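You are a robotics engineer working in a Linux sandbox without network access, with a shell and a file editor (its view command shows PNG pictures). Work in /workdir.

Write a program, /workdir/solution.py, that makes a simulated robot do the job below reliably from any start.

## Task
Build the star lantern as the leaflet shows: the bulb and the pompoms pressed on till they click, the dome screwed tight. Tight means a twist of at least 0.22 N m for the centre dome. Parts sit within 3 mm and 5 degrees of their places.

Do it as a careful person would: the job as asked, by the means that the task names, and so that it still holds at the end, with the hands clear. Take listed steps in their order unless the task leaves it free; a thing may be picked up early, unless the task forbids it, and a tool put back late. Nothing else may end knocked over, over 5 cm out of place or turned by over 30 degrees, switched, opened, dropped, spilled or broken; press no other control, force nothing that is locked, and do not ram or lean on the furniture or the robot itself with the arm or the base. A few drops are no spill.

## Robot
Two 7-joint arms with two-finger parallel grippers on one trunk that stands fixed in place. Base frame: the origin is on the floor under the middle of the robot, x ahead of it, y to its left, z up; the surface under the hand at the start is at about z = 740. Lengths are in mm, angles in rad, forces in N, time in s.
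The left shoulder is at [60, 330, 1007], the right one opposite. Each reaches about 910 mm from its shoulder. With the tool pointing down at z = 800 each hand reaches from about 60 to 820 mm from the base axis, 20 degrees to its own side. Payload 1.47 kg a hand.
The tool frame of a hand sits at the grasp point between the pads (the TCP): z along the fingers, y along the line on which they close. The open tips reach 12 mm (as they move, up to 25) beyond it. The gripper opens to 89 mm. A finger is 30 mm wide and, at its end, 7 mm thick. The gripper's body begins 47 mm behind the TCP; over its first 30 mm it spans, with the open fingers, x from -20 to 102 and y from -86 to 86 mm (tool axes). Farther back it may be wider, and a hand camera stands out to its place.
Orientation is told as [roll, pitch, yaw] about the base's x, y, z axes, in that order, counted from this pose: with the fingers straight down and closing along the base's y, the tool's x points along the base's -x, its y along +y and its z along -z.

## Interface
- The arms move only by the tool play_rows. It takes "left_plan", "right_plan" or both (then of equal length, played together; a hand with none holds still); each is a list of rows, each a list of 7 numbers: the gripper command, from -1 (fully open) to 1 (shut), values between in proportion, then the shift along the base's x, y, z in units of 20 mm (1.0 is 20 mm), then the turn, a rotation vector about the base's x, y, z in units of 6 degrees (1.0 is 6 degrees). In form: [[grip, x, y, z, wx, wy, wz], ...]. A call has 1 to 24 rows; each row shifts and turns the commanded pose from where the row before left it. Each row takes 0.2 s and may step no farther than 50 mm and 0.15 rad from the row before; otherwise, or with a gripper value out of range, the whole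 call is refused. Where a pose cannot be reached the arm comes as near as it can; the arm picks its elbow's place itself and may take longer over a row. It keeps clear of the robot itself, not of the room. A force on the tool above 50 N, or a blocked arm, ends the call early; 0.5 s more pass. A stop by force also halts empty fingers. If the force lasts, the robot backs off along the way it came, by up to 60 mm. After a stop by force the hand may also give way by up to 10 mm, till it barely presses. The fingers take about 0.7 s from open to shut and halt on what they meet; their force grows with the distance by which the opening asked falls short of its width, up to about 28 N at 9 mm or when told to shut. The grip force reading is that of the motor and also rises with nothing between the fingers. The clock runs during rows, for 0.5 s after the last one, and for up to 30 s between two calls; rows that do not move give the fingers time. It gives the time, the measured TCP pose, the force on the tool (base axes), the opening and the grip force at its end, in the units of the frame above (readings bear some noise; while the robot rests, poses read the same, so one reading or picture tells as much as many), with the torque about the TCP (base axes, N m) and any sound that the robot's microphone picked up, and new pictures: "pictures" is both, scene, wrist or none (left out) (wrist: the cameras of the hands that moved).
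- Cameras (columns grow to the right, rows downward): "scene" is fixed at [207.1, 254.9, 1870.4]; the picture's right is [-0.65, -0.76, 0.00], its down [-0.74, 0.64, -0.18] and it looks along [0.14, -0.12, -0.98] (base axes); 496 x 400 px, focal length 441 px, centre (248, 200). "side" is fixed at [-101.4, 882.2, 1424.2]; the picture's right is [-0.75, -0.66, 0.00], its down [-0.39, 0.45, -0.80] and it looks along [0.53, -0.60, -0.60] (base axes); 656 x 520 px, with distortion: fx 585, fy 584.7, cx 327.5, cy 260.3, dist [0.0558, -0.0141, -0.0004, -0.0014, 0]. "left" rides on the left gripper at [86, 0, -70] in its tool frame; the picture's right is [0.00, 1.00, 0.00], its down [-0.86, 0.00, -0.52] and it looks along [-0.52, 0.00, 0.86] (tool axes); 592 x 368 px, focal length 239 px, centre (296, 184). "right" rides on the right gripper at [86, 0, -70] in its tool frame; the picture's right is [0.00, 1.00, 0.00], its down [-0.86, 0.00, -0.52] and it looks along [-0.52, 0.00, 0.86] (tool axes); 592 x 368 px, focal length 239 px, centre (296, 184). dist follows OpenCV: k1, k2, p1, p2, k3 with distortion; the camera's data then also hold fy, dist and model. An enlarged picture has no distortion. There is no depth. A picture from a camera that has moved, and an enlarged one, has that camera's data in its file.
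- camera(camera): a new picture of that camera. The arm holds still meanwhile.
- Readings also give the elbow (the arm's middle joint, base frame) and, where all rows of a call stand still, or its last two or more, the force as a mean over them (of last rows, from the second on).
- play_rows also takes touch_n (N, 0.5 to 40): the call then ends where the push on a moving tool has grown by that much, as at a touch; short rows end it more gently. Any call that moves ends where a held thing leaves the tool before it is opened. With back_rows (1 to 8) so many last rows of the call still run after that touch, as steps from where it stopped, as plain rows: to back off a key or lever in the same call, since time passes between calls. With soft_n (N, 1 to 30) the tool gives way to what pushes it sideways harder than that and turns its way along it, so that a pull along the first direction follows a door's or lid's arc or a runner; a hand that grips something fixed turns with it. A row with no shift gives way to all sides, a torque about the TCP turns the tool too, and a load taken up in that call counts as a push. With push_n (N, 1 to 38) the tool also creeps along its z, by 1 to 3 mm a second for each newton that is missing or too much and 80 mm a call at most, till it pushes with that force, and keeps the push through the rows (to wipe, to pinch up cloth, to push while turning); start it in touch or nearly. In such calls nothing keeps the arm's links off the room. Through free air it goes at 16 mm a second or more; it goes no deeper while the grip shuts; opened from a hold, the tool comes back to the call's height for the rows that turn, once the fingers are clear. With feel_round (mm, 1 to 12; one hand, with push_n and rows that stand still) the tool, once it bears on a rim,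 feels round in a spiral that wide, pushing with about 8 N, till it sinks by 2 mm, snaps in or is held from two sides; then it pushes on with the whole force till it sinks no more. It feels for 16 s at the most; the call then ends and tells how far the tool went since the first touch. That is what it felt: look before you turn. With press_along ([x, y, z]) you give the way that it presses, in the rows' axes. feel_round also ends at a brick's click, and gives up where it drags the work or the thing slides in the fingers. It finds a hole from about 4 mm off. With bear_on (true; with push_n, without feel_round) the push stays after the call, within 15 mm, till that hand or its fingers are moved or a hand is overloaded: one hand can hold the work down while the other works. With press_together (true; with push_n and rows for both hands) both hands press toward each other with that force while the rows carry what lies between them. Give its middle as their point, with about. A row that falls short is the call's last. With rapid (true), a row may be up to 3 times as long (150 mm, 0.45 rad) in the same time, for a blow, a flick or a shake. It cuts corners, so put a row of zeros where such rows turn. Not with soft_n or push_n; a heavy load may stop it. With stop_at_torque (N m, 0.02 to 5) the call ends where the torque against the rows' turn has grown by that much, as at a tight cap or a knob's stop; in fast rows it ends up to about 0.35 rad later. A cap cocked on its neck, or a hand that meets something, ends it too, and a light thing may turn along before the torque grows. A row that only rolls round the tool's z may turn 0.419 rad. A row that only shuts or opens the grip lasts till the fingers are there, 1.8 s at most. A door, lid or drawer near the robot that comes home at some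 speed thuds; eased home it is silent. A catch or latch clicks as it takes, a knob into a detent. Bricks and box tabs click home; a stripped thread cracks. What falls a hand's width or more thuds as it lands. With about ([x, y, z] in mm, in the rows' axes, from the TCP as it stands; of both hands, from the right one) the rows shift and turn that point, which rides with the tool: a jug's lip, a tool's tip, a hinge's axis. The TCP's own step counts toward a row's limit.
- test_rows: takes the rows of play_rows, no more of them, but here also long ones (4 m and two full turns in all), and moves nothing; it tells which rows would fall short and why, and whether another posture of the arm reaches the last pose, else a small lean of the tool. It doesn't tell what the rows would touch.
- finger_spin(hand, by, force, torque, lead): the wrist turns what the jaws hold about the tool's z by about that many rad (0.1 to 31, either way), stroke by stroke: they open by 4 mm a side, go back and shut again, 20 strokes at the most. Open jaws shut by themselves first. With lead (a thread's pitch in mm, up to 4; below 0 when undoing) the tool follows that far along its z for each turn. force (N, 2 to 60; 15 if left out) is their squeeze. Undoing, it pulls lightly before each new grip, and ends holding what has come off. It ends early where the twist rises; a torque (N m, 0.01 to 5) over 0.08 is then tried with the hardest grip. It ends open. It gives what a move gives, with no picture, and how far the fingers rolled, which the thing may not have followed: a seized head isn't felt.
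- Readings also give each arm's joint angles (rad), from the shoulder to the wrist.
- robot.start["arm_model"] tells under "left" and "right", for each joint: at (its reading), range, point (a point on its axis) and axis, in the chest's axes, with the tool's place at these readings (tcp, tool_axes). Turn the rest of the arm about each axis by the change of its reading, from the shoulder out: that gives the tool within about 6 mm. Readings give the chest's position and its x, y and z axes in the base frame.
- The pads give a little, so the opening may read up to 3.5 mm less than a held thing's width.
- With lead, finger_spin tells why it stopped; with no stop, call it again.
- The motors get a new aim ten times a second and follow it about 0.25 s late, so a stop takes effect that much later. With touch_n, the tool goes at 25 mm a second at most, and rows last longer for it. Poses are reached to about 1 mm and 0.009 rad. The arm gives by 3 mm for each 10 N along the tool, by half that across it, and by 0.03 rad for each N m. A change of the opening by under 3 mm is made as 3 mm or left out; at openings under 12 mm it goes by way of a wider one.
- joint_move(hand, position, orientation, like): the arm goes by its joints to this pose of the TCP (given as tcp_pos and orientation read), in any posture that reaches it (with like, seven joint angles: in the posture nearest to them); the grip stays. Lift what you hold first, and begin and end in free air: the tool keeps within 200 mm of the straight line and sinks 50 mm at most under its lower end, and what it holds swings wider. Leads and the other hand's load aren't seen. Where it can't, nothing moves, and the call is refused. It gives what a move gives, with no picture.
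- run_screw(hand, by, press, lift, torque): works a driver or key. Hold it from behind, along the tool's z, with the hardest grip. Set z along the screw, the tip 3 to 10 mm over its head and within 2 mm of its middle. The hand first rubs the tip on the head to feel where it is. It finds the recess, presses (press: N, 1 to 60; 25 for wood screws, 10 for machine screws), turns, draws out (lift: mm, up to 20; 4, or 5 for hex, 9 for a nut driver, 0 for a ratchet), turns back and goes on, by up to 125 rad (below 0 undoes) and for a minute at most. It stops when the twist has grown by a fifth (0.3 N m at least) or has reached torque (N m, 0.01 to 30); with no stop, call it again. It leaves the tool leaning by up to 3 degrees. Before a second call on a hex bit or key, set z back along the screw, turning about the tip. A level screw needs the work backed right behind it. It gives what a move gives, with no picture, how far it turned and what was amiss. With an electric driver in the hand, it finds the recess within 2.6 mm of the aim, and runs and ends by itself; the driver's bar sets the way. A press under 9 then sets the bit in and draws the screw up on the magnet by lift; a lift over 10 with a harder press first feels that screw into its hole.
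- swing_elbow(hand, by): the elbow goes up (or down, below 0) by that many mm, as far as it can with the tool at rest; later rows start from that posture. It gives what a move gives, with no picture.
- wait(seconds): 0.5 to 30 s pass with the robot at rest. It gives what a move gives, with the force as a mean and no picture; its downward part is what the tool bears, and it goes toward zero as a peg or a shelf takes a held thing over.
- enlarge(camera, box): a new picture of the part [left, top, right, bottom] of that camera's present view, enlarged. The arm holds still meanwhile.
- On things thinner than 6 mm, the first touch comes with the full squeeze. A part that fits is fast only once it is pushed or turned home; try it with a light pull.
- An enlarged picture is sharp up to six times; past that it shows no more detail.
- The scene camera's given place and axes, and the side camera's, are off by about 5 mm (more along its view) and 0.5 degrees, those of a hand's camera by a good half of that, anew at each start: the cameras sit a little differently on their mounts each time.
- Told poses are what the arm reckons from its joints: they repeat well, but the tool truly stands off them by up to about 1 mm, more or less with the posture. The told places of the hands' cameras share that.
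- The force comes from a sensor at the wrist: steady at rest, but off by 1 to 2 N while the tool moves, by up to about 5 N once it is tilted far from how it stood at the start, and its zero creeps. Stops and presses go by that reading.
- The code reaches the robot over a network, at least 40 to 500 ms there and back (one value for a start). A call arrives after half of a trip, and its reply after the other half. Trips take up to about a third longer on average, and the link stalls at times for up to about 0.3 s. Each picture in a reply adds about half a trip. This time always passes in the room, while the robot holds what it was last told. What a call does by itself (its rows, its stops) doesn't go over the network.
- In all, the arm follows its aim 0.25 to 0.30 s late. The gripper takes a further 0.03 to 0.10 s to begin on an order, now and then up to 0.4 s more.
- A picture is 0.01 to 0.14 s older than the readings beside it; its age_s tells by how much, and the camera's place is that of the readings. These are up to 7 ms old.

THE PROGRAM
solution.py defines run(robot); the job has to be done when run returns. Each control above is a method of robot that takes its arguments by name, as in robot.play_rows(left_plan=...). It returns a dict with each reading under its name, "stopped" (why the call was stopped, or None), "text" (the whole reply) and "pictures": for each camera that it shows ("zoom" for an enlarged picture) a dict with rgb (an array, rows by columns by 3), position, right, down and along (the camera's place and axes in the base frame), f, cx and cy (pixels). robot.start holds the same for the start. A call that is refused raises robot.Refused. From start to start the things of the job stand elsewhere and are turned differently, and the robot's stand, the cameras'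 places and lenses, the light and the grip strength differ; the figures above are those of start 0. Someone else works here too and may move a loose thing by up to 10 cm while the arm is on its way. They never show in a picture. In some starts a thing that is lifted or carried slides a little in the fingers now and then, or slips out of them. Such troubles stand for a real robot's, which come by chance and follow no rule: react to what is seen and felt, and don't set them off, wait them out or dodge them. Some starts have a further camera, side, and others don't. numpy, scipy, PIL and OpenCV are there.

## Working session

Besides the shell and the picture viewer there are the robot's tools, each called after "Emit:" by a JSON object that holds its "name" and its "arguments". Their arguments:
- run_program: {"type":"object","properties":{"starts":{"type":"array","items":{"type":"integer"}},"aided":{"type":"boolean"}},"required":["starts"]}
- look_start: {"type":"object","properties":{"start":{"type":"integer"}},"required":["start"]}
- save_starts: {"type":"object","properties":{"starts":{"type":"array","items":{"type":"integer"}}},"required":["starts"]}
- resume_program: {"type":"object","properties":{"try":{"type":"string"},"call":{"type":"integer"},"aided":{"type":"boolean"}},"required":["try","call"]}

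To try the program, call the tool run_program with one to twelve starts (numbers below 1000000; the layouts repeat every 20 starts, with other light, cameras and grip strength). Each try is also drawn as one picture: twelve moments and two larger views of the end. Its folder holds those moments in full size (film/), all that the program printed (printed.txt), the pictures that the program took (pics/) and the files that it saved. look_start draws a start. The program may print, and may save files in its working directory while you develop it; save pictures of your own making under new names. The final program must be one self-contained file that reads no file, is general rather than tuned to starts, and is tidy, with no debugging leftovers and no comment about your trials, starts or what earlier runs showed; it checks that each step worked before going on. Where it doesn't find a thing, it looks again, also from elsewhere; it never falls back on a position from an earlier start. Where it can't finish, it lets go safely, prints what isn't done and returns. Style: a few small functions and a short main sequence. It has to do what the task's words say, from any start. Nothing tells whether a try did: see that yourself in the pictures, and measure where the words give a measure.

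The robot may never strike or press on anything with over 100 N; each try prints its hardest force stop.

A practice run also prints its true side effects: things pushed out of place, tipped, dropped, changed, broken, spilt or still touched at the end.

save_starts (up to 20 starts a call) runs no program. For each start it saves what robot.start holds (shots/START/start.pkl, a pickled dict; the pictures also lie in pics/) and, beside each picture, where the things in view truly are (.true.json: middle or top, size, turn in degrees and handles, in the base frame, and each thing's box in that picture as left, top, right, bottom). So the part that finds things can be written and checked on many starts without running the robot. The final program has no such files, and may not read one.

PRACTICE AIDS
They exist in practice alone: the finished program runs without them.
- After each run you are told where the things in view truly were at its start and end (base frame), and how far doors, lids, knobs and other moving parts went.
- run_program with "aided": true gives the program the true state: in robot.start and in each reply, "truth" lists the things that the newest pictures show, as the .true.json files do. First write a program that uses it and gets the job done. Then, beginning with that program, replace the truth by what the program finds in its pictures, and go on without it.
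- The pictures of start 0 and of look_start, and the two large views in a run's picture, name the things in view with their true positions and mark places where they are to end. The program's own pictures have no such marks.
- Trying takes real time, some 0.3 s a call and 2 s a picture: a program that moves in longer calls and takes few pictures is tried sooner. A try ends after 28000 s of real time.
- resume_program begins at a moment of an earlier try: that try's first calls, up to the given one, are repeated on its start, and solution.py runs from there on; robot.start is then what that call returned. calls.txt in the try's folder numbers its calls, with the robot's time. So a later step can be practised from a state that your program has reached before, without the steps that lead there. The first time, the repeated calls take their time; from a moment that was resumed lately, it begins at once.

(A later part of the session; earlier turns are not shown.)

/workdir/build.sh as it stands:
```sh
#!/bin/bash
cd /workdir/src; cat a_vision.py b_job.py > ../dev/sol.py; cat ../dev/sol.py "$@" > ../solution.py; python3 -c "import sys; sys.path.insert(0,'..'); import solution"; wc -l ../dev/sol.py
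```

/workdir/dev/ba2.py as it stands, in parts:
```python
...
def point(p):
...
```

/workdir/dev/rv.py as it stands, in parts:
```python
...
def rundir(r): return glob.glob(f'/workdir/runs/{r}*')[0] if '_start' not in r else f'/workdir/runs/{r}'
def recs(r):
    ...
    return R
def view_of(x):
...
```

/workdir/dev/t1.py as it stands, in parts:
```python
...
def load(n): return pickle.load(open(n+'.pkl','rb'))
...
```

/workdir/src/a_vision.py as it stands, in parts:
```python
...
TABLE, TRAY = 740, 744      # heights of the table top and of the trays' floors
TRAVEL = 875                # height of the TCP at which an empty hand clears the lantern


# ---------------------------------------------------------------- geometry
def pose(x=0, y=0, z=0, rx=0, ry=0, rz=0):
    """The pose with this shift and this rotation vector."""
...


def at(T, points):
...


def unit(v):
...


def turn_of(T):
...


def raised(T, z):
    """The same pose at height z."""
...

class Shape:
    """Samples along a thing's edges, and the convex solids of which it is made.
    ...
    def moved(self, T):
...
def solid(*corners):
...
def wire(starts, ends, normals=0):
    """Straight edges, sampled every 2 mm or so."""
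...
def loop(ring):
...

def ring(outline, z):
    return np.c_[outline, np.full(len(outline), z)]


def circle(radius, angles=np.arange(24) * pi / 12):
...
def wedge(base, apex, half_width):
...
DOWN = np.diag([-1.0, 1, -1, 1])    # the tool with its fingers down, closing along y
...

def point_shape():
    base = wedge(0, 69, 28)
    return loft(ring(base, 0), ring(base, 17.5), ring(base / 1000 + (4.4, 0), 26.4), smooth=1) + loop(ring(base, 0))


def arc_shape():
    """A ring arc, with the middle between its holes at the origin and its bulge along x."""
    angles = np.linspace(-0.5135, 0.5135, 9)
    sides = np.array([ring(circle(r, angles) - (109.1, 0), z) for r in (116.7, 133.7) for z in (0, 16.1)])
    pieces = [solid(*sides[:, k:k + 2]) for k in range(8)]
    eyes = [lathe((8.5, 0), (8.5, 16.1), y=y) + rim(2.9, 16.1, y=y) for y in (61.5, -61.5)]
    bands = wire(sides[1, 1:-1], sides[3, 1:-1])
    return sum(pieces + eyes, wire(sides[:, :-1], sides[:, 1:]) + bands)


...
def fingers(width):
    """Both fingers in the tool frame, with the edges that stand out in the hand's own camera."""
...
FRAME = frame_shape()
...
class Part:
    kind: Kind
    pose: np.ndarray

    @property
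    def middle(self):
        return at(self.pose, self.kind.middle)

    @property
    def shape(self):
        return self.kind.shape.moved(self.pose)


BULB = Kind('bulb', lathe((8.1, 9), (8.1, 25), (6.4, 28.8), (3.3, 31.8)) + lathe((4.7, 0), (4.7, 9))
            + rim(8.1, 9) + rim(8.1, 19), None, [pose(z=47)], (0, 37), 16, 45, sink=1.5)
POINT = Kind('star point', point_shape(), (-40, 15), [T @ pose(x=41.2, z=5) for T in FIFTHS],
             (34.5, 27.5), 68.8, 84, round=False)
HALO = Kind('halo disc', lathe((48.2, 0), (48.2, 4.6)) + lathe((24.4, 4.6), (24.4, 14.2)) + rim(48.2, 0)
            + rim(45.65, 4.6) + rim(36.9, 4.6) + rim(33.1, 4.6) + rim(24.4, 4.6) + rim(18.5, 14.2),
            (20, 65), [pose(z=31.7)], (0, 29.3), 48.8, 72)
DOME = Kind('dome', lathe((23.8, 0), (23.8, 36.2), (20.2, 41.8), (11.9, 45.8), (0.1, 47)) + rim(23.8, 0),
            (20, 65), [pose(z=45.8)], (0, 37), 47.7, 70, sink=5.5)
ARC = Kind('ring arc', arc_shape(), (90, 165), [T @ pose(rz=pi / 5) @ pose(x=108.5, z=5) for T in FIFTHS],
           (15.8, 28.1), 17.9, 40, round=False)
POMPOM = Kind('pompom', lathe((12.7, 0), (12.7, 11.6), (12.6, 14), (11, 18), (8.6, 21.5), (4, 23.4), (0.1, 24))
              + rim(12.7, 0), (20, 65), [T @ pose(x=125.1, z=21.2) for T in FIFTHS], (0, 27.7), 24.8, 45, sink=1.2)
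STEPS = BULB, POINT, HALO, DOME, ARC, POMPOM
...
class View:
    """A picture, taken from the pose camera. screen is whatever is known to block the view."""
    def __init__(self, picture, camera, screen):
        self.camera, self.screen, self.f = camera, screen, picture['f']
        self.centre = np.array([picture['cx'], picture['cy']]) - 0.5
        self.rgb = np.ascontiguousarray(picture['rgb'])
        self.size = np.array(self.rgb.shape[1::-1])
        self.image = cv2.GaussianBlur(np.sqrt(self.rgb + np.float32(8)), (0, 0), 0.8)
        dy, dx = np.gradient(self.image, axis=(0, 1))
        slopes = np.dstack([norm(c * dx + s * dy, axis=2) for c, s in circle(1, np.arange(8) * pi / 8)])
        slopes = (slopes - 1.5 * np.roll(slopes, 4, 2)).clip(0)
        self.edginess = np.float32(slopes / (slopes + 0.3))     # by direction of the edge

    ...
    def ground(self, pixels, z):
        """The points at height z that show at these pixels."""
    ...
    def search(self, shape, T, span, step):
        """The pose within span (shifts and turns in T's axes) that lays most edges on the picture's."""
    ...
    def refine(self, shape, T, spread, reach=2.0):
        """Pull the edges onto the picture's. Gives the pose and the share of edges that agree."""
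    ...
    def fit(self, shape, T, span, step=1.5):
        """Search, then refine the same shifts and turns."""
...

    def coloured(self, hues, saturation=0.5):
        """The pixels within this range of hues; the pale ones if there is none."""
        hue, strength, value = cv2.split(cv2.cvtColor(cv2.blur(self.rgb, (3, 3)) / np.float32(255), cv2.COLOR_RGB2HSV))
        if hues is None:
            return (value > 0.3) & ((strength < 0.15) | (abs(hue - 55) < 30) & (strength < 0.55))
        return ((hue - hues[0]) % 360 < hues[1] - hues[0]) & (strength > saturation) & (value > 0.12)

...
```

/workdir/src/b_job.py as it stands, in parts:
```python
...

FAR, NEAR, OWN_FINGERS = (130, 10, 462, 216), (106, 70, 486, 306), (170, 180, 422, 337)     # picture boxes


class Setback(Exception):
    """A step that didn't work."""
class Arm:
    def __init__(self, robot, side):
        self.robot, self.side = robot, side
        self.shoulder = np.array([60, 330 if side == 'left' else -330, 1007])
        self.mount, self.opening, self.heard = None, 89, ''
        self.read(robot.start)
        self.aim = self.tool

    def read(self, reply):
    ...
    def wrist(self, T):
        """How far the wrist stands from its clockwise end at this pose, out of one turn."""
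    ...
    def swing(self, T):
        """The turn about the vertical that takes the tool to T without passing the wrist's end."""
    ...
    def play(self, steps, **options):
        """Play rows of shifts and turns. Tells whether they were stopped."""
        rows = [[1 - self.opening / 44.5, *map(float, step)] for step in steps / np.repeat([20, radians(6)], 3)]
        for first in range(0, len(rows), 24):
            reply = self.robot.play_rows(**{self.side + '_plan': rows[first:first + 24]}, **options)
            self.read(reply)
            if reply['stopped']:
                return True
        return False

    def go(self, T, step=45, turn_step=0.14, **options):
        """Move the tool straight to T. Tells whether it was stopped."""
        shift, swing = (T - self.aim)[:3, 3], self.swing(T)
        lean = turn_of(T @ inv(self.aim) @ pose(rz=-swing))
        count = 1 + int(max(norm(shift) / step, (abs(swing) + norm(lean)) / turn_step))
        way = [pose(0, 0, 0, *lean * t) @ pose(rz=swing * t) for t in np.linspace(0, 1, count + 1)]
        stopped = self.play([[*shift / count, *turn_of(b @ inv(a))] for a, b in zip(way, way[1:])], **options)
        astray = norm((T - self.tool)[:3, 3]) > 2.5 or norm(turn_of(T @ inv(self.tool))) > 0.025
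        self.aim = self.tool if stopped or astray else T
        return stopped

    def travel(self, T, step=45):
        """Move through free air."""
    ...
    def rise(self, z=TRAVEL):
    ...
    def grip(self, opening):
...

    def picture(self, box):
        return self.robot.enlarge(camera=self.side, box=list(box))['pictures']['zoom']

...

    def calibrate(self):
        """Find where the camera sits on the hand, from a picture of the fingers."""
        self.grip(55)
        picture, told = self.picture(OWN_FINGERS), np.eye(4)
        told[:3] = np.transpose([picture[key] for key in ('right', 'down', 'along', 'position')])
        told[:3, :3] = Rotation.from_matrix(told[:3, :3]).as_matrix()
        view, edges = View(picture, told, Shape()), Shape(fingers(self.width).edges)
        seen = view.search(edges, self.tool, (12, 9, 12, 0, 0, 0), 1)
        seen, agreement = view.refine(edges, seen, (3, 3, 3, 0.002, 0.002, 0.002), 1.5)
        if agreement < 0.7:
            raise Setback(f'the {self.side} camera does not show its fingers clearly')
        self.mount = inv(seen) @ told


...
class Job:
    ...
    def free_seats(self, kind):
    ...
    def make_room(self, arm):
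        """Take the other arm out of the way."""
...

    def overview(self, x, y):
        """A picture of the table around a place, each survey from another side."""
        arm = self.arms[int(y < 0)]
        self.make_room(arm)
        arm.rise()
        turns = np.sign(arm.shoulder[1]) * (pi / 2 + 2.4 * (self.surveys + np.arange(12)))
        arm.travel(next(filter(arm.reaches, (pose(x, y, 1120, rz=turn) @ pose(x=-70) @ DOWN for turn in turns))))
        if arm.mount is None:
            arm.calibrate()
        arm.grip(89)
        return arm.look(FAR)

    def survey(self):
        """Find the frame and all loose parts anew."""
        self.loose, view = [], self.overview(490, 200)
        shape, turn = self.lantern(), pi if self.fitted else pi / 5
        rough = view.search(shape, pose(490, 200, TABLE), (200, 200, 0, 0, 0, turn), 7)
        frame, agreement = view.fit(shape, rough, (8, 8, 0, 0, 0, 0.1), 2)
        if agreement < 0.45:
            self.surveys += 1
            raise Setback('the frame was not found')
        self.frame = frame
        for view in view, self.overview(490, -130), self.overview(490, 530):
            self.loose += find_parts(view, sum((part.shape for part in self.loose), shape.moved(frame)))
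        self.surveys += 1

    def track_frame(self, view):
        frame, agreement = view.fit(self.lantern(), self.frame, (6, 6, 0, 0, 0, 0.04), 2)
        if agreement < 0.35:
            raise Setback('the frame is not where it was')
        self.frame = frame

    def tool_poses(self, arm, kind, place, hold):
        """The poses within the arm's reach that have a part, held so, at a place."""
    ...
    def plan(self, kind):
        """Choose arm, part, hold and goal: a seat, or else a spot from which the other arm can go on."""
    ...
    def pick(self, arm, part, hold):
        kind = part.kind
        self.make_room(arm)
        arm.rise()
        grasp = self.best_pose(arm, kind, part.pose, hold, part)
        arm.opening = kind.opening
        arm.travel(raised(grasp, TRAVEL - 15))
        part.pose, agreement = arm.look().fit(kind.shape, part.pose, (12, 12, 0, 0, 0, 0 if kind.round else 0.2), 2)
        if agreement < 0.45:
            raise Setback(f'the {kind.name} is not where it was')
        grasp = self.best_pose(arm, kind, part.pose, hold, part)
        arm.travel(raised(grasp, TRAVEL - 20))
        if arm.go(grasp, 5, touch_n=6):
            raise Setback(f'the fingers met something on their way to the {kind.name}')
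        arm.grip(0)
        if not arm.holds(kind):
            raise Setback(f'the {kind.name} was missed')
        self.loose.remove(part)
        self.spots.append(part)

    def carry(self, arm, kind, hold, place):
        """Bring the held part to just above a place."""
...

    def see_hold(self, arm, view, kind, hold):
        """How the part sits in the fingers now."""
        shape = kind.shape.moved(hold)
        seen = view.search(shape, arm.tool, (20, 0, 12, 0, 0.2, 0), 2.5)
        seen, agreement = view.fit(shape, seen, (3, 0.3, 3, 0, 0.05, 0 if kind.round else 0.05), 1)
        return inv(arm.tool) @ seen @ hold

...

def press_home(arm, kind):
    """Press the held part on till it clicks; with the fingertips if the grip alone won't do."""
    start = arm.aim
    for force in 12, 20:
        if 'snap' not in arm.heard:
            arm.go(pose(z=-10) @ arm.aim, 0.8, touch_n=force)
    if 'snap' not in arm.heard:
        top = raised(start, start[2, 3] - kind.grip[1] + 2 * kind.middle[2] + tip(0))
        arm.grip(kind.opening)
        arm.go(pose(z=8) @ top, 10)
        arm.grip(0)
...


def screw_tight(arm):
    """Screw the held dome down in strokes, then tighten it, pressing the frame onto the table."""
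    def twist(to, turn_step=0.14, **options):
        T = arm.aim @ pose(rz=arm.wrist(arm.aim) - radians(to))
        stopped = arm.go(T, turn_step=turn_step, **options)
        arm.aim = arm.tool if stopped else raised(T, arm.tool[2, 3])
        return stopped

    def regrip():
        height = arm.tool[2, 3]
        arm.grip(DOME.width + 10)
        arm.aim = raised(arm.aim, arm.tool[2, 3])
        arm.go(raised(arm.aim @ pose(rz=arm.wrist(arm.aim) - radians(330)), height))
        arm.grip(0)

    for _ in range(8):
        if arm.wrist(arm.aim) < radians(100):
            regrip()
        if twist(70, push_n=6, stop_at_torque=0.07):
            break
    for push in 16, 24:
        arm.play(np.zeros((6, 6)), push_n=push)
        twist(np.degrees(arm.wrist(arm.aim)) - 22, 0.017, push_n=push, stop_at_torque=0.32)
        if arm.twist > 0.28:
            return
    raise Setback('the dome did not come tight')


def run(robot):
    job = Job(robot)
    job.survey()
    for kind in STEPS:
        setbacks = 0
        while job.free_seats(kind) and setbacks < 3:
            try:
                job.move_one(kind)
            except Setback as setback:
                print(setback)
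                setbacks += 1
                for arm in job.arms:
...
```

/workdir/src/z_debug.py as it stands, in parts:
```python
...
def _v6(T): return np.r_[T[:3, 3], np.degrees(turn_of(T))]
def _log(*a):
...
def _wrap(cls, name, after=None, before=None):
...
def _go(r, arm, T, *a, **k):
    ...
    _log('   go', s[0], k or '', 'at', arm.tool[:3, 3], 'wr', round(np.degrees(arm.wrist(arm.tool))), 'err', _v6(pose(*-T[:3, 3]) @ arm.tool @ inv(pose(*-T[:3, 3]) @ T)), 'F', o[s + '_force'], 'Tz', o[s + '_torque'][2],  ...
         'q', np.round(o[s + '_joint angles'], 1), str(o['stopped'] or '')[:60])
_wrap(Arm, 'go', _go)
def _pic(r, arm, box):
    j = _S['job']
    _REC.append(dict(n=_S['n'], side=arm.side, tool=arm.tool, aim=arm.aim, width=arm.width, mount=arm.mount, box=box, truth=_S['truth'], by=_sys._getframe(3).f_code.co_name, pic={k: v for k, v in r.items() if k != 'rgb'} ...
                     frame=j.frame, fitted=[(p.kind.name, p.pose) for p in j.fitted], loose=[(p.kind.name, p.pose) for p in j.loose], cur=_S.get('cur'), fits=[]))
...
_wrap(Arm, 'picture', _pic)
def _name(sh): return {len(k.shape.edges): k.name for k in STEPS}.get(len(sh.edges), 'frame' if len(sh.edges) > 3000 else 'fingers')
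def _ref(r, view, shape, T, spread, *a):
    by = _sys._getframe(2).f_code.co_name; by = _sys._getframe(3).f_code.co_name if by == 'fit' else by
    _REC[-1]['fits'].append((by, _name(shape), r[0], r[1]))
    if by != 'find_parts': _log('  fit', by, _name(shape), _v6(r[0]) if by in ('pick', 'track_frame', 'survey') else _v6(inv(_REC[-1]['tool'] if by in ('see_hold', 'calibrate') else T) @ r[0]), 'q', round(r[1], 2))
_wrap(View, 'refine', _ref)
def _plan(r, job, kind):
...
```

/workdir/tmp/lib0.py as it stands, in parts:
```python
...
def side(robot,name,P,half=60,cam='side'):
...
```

```bash
cd /workdir/src && python3 - <<'E'
s=open('a_vision.py').read()
s=s.replace('''def ring(outline, z):''','''def trim(starts, ends, radius):
    """Thin round beads, each of which shows as two edges."""
    along = unit(ends - starts)
    across = unit(np.cross(along, (0, 0, 1)))
    sides = circle(1, np.arange(12) * pi / 6) @ np.stack([across, np.cross(along, across)], 1)
    faces = np.stack([sides + np.roll(sides, shift, 1) for shift in (1, -1)], 2).reshape(-1, 2, 3)
    return wire(starts[:, None] + radius * sides, ends[:, None] + radius * sides, faces)


def ring(outline, z):''')
a=s.index('def point_shape'); b=s.index('def arc_shape')
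s=s[:a]+'''def point_shape():
    """A star point, with the middle of its base at the origin and its apex along x."""
    foot, top, peak = ring(wedge(0, 69.3, 28), 0), ring(wedge(0, 69.3, 28), 16.9), np.array([[3.7, 0, 26.7]] * 3)
    shape = solid(foot, top, peak) + loop(foot) + wire(foot, top)
    shape += trim(np.r_[top, top], np.r_[np.roll(top, 1, 0), peak], 0.6)
    for facet in np.array([top[0], top[2], peak[0]]), np.array([top[1], top[2], peak[0]]):
        inlay = (facet + facet.mean(0)) / 2 + (0, 0, 0.3)
        shape += trim(inlay, np.roll(inlay, 1, 0), 0.4)
    return shape


'''+s[b:]
s=s.replace("""    bands = wire(sides[1, 1:-1], sides[3, 1:-1])
    return sum(pieces + eyes, wire(sides[:, :-1], sides[:, 1:]) + bands)""","""    return sum(pieces + eyes, wire(sides[:, :-1], sides[:, 1:]) + trim(sides[1, 1:-1], sides[3, 1:-1], 0.4))""")
s=s.replace("""    @property
    def shape(self):""","""    @property
    def shape(self):""")
a=s.index('    def coloured(')
s=s[:a]+'''    def coloured(self, hues, saturation):
        hue, strength, value = self.colours
        return ((hue - hues[0]) % 360 < hues[1] - hues[0]) & (strength > saturation) & (value > 0.12)

    def patches(self, kind):
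        """Sets of pixels with the colour of this kind of part, the largest first."""
        _, strength, value = self.colours
        table = np.median(strength[self.coloured(GREEN, 0.1)]) if kind is ARC else 0.15
        mask = self.coloured(kind.hues, table + 0.17) if kind.hues else (strength < 0.2) & (value > 0.3)
        _, labels = cv2.connectedComponents(cv2.morphologyEx(np.uint8(mask), cv2.MORPH_CLOSE, np.ones((3, 3))))
        sizes = np.bincount(labels.ravel())[1:]
        return (labels == 1 + label for label in np.argsort(-sizes)[:(sizes > 25).sum()])

    def locate(self, kind, T, span, turn):
        """Fit a part that stands on a tray or on the table, near pose T."""
        centred = pose(*kind.middle[:2])
        shape, free = kind.shape.moved(inv(centred)), np.array([1, 1, 0, 0, 0, not kind.round])
        T = self.search(shape, T @ centred, free * (span, span, 0, 0, 0, turn), 3)
        around = cv2.dilate(np.uint8(self.cover(shape.moved(T))), np.ones((15, 15))) > self.cover(shape.moved(T))
        if self.coloured(GREEN, 0.1)[around].sum() > 20 + self.coloured(BLUE, 0.1)[around].sum():
            T = raised(T, TABLE)
        T, agreement = self.fit(shape, T, free * (5, 5, 0, 0, 0, 0.1))
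        return T @ inv(centred), agreement


def find_parts(view, lantern):
    """The loose parts in a view."""
    taken, fits = view.cover(lantern + view.screen), []
    for kind in STEPS:
        for patch in view.patches(kind):
            patch = view.ground(np.argwhere(patch & ~taken)[:, ::-1], TRAY + kind.middle[2])[:, :2]
            centre, radius = cv2.minEnclosingCircle(np.float32(patch)) if len(patch) > 25 else ((0, 0), 0)
            if 0.35 < radius / kind.radius < 1.8:
                start = pose(*centre - kind.middle[:2], TRAY)
                T, agreement = view.locate(kind, start, 8 + abs(radius - kind.radius), pi)
                fits.append((agreement, Part(kind, T)))
    parts = []
    for agreement, part in sorted(fits, key=lambda fit: -fit[0]):
        cover = view.cover(part.shape)
        if agreement > 0.5 and (cover & taken).sum() < 0.4 * cover.sum():
            parts.append(part)
            taken |= cover
    return parts
'''
s=s.replace("""        self.size = np.array(self.rgb.shape[1::-1])
""","""        self.size = np.array(self.rgb.shape[1::-1])
        self.colours = cv2.split(cv2.cvtColor(cv2.blur(self.rgb, (3, 3)) / np.float32(255), cv2.COLOR_RGB2HSV))
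""")
s=s.replace("(-40, 15)","RED").replace("(20, 65)","GOLD").replace("(90, 165)","GREEN")
s=s.replace("""clears the lantern
""","""clears the lantern
RED, GOLD, GREEN, BLUE = (-40, 18), (20, 65), (95, 180), (195, 245)     # ranges of hue, in degrees
""")
open('a_vision.py','w').write(s)

s=open('b_job.py').read()
s=s.replace("FAR, NEAR, OWN_FINGERS = (130, 10, 462, 216), (106, 70, 486, 306), (170, 180, 422, 337)     # picture boxes\n","CENTRE, FOCAL = np.array([296, 184]), 239       # of a hand camera, in pixels\n")
s=s.replace("        self.aim = self.tool\n","",1)
s=s.replace("""        stopped = self.play([[*shift / count, *turn_of(b @ inv(a))] for a, b in zip(way, way[1:])], **options)
        astray = norm((T - self.tool)[:3, 3]) > 2.5 or norm(turn_of(T @ inv(self.tool))) > 0.025
        self.aim = self.tool if stopped or astray else T
        return stopped
""","""        return self.play([[*shift / count, *turn_of(b @ inv(a))] for a, b in zip(way, way[1:])], **options)
""")
s=s.replace("""            if reply['stopped']:
                return True
        return False
""","""            if reply['stopped']:
                return reply['stopped']
        return ''
""").replace("Tells whether they were stopped","Tells why they were stopped, if they were").replace("Tells whether it was stopped","Tells why it was stopped, if it was")
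a=s.index("    def picture("); b=s.index("    def calibrate")
s=s[:a]+'''    def picture(self, middle, half):
        """An enlarged picture around a pixel; half is its share of the whole view."""
        half = min(half, 1) * CENTRE
        middle = np.clip(middle, half, 2 * CENTRE - half)
        return self.robot.enlarge(camera=self.side, box=np.r_[middle - half, middle + half].tolist())['pictures']['zoom']

    def look(self, target, radius):
        """A view of what lies within radius of a point."""
        camera = self.tool @ self.mount
        x, y, z = at(inv(camera), target)
        picture = self.picture(CENTRE + np.array([x, y]) * FOCAL / z, radius * FOCAL / z / CENTRE[1])
        return View(picture, camera, Shape(solids=fingers(self.width).moved(self.tool).solids))

'''+s[b:]
s=s.replace("self.picture(OWN_FINGERS)","self.picture(CENTRE + (0, 75), 0.42)")
s=s.replace(".aim",".tool")
a=s.index("    def overview("); b=s.index("    def track_frame")
s=s[:a]+'''    def overview(self, x, y):
        """A view of the table around a place; each survey looks from another side."""
        arm = self.arms[int(y < 0)]
        self.make_room(arm)
        arm.rise()
        turns = np.sign(y) * (2.4 * self.surveys + np.arange(12) / 4)
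        arm.travel(next(filter(arm.reaches, (pose(x, y, 1100, rz=turn) @ pose(x=-130) @ DOWN for turn in turns))))
        if arm.mount is None:
            arm.calibrate()
        arm.grip(89)
        return arm.look((x - 20, y, TABLE), 200)

    def survey(self):
        """Look for the frame and for the loose parts."""
        lantern = self.lantern()
        try:
            for y in 170, -130, 530:
                view = self.overview(490, y)
                if y == 170:
                    rough = view.search(lantern, pose(490, y, TABLE), (200, 200, 0, 0, 0, pi if self.fitted else pi / 5), 7)
                    frame, agreement = view.fit(lantern, rough, (8, 8, 0, 0, 0, 0.1), 2)
                    if agreement < 0.4:
                        raise Setback('the frame was not found')
                    self.frame = frame
                found = find_parts(view, lantern.moved(self.frame))
                self.loose = found + [old for old in self.loose if all(norm(old.middle - new.middle) > 20 for new in found)]
        finally:
            self.surveys += 1

'''+s[b:]
s=s.replace("""        part.pose, agreement = arm.look().fit(kind.shape, part.pose, (12, 12, 0, 0, 0, 0 if kind.round else 0.2), 2)
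        if agreement < 0.45:
            raise""","""        part.pose, agreement = arm.look(part.middle, kind.radius + 35).locate(kind, raised(part.pose, TRAY), 15, 0.2)
        if agreement < 0.45:
            self.loose.remove(part)
            raise""")
a=s.index("    def see_hold(")
s=s[:a]+'''    def see_hold(self, arm, kind, hold):
        """How the part sits in the fingers now, and whether that is about as it was taken."""
        view = arm.look(at(arm.tool @ hold, kind.middle), kind.radius + 20)
        pivot = pose(y=at(hold, (-109.1, 0, 0))[1] if kind is ARC else 0, z=15)
        shape, start = kind.shape.moved(inv(pivot) @ hold), arm.tool @ pivot
        seen = view.search(shape, start, (4, 0, 8, 0, 0.15, 0.3) if kind is ARC else (20, 0, 10, 0, 0.3, 0), 2.5)
        seen, agreement = view.fit(shape, seen, (3, 0.3, 3, 0, 0.05, 0 if kind.round else 0.03), 1)
        x, _, z = (inv(start) @ seen)[:3, 3]
        _, pitch, yaw = turn_of(inv(start) @ seen)
        level = abs(z) < 3 and abs(pitch) < 0.08
        if level:
            seen, agreement = view.refine(shape, start @ pose(x=x + z, rz=yaw), (3, 0.3, 0.2, 0, 0, 0 if kind.round else 0.03))
        return pivot @ inv(start) @ seen @ inv(pivot) @ hold, level and abs(x) < 7 and abs(yaw) < 0.07

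    def lower(self, arm, kind, hold, place, stop_above):
        """Lower the held part toward a place till it touches. Gives its height over that place."""
        T = min(self.tool_poses(arm, kind, place, hold) or [arm.tool], key=lambda T: abs(arm.swing(T)))
        arm.go(raised(T, arm.tool[2, 3] - 2))
        arm.go(pose(z=stop_above) @ T, 2, touch_n=4)
        return (arm.tool - T)[2, 3]

    def set_down(self, arm, hold, spot):
        self.carry(arm, spot.kind, hold, spot.pose)
        self.lower(arm, spot.kind, hold, spot.pose, -8)
        arm.grip(spot.kind.opening)
        self.spots.remove(spot)
        self.loose.append(spot)

    def seat(self, arm, part, hold, seat):
        """Bring the held part onto its seat. If that fails, put it back for a new grip."""
        kind, seen = part.kind, hold
        for _ in range(3):
            self.carry(arm, kind, seen, self.frame @ seat)
            seen, sound = self.see_hold(arm, kind, hold)
            if not sound and kind is not BULB:
                break
            view = arm.look(at(self.frame @ seat, kind.middle), 90)
            view.screen += kind.shape.moved(arm.tool @ seen)
            self.track_frame(view)
            arm.heard = ''
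            if self.lower(arm, kind, seen, self.frame @ seat, 9.5 if kind is POINT else -3) < kind.sink + 2.5:
                return
        self.set_down(arm, seen, part)
        raise Setback(f'the {kind.name} needs a new grip')

    def check(self, arm, part):
        """Look whether a part that was let go sits in its place."""
        view = arm.look(at(self.frame, part.middle), 90)
        self.fitted.append(part)
        self.track_frame(view)
        self.fitted.remove(part)
        view.screen += self.lantern().moved(self.frame)
        place = self.frame @ part.pose
        seen, agreement = view.refine(part.kind.shape, place, (3, 3, 3, 0.05, 0.05, 0 if part.kind.round else 0.05))
        self.fitted.append(part)

    def move_one(self, kind):
        arm, part, hold, goal = self.plan(kind)
        self.pick(arm, part, hold)
        if goal in self.spots:
            return self.set_down(arm, hold, goal)
        self.seat(arm, part, hold, goal.pose)
        if kind in (BULB, POMPOM):
            press_home(arm, kind)
        if kind is DOME:
            screw_tight(arm)
        arm.grip(kind.width + 7 if kind is POINT else kind.opening)
        arm.rise(max(arm.tool[2, 3] + 50, TRAVEL - 20))
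        self.check(arm, goal)


'''+s[s.index("def press_home"):s.index("def screw_tight")]+'''def screw_tight(arm):
    """Screw the held dome down in strokes, then tighten it, pressing the frame onto the table."""
    def twist(angle, step, **options):
        return arm.play(np.tile([0, 0, 0, 0, 0, -step], (int(angle / step), 1)), **options)

    for _ in range(8):
        if arm.wrist(arm.tool) < radians(100):
            grasp = arm.tool
            arm.grip(DOME.width + 10)
            arm.go(grasp @ pose(rz=arm.wrist(grasp) - radians(330)))
            arm.grip(0)
        if twist(arm.wrist(arm.tool) - radians(70), 0.14, push_n=6, stop_at_torque=0.07):
            break
    for push in 15, 22, 30:
        arm.play(np.zeros((6, 6)), push_n=push)
        if 'torque' in twist(0.2, 0.009, push_n=push, stop_at_torque=0.32):
            return
    raise Setback('the dome did not come tight')


def run(robot):
    job = Job(robot)
    for kind in STEPS:
        setbacks, lost = 0, job.frame is None
        while job.free_seats(kind) and setbacks < 4:
            try:
                if lost:
                    job.survey()
                lost = False
                job.move_one(kind)
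            except Setback as setback:
                print(setback)
                setbacks, lost = setbacks + 1, True
                for arm in job.arms:
                    arm.grip(min(89, arm.width + 8))
                    arm.rise()
    for arm in job.arms:
        job.make_room(arm)
'''
open('b_job.py','w').write(s)
s=open('a_vision.py').read()
s=s.replace("68.8, 84, round=False)","68.8, 84, round=False, sink=10.5)")
open('a_vision.py','w').write(s)
s=open('z_debug.py').read()
s=s.replace("def _pic(r, arm, box):","def _pic(r, arm, *box):").replace("aim=arm.aim, ","")
s=s.replace("""    by = _sys._getframe(2).f_code.co_name; by = _sys._getframe(3).f_code.co_name if by == 'fit' else by
    _REC[-1]['fits'].append((by, _name(shape), r[0], r[1]))
    if by != 'find_parts': _log('  fit', by, _name(shape), _v6(r[0]) if by in ('pick', 'track_frame', 'survey') else _v6(inv(_REC[-1]['tool'] if by in ('see_hold', 'calibrate') else T) @ r[0]), 'q', round(r[1], 2))
""","""    by = next(n for n in (_sys._getframe(i).f_code.co_name for i in range(2, 7)) if n not in ('fit', 'locate', 'g'))
    name = _name(shape); W = r[0]
    if name in _KN: W = r[0] @ _origin(_KN[name].shape, shape)
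    _REC[-1]['fits'].append((by, name, W, r[1]))
    if by == 'see_hold': _log('  fit', by, name, _slide(W), 'q', round(r[1], 2), 'TRUE', _true(_KN[name], W))
    elif by != 'find_parts': _log('  fit', by, name, _v6(W) if by in ('pick', 'track_frame', 'survey') else _v6(inv(_REC[-1]['tool'] if by == 'calibrate' else T) @ r[0]), 'q', round(r[1], 2), *(('TRUE', _true(_KN[name], W)) if by == 'pick' else ()))
_KN = {k.name: k for k in STEPS}
def _origin(a, b):
    A, B = a.points, b.points; R = Rotation.align_vectors(B - B.mean(0), A - A.mean(0))[0].as_matrix(); T = np.eye(4); T[:3, :3] = R; T[:3, 3] = B.mean(0) - R @ A.mean(0); return T
def _slide(W): return _v6(inv(_REC[-1]['tool'] @ pose(z=15)) @ W @ inv(_S['cur'][2]) @ pose(z=15))
def _true(kind, W):
    c = [np.array(t['middle']) for t in _S['truth'] or [] if t['name'] == kind.name and 'middle' in t]; m = at(W, kind.middle)
    if not c: return None
    d = min(c, key=lambda p: norm(p - m)) - m
    return d @ _REC[-1]['tool'][:3, :3]
""")
s=s.replace("if len(sh.edges) > 3000","if len(sh.edges) > 5000").replace("str(o['stopped'] or '')[:60]","str(o['stopped'] or '')[:130]")
s=s.replace("_wrap(Arm, 'go', _go)","_wrap(Arm, 'go', _go)\n_wrap(Arm, 'play', lambda r, arm, steps, **k: 'push_n' in k and _log('   play', k, len(steps), arm.tool[:3, 3], round(np.degrees(arm.wrist(arm.tool)), 1), _S['o'][arm.side + '_force'], _S['o'][arm.side + '_torque'], r))")
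open('z_debug.py','w').write(s)
E
../build.sh z_debug.py; cd ../dev; python3 - <<'E'
from rv import *
import pickle
print(pickle.load(open(rundir('014')+'/rec.pkl','rb'))['truth'][:3])
print([len(k.shape.edges) for k in STEPS],len(FRAME.edges))
F=pose(492.2,225.2,740,rz=.018)
for x in recs('014'):
    if x['n'] in (12,15,20,23,29,33):
        t=time.time(); v=view_of(x); ps=find_parts(v,FRAME.moved(F)); print(x['n'],round(time.time()-t,1),[(p.kind.name[:4],*p.middle.round().astype(int).tolist()) for p in ps])
E
```

```text
786 ../dev/sol.py
[{'name': 'lantern frame', 'centre': [506.0, 221.0, 768.0], 'size': [272.0, 259.0, 56.0], 'yaw': -92.0, 'tilt': 0, 'foot_top_z': [740.0, 796.0]}, {'name': 'star point', 'centre': [574.0, 219.0, 758.0], 'size': [69.0, 56.0, 26.0], 'yaw': -2.0, 'tilt': 0, 'foot_top_z': [745.0, 771.0]}, {'name': 'ring arc', 'centre': [362.0, -42.0, 752.0], 'size': [33.0, 140.0, 16.0], 'yaw': -5.0, 'tilt': 1, 'foot_top_z': [744.0, 760.0]}]
[672, 3203, 1176, 1152, 1604, 744] 6601
12 2.1 [('pomp', 465, -180, 756), ('pomp', 522, -185, 756), ('pomp', 348, -171, 756), ('pomp', 581, -190, 756), ('pomp', 407, -176, 756), ('ring', 585, -68, 752), ('ring', 418, -54, 752), ('ring', 529, -63, 752), ('ring', 475, -44, 752), ('ring', 362, -50, 752)]
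15 2.8 [('pomp', 114, 724, 756), ('halo', 557, 586, 751), ('dome', 555, 460, 767), ('pomp', 810, 736, 752), ('star', 358, 620, 758), ('star', 459, 622, 758), ('star', 357, 533, 758), ('star', 457, 534, 758), ('star', 356, 445, 758), ('pomp', 698, 362, 752)]
20 7.8 [('dome', 727, 92, 763), ('pomp', 405, -174, 756), ('pomp', 463, -179, 756), ('pomp', 521, -183, 756), ('pomp', 346, -169, 756), ('pomp', 578, -185, 756)]
23 2.5 [('dome', 554, 457, 767), ('star', 356, 616, 758), ('star', 456, 531, 758), ('star', 457, 618, 758), ('star', 355, 529, 758), ('star', 353, 442, 758)]
29 3.5 [('pomp', 350, -169, 756), ('pomp', 524, -182, 756), ('pomp', 582, -187, 756), ('pomp', 466, -178, 756), ('ring', 417, -53, 752), ('pomp', 408, -174, 756), ('ring', 585, -66, 752), ('pomp', 717, 208, 752), ('ring', 473, -56, 752), ('ring', 529, -60, 752), ('ring', 362, -49, 752)]
33 2.2 [('dome', 559, 458, 767), ('halo', 560, 584, 751), ('bulb', 445, 442, 760), ('star', 461, 619, 758), ('star', 459, 532, 758), ('star', 358, 444, 758), ('star', 361, 617, 758), ('pomp', 722, 212, 752), ('star', 359, 530, 758)]
```

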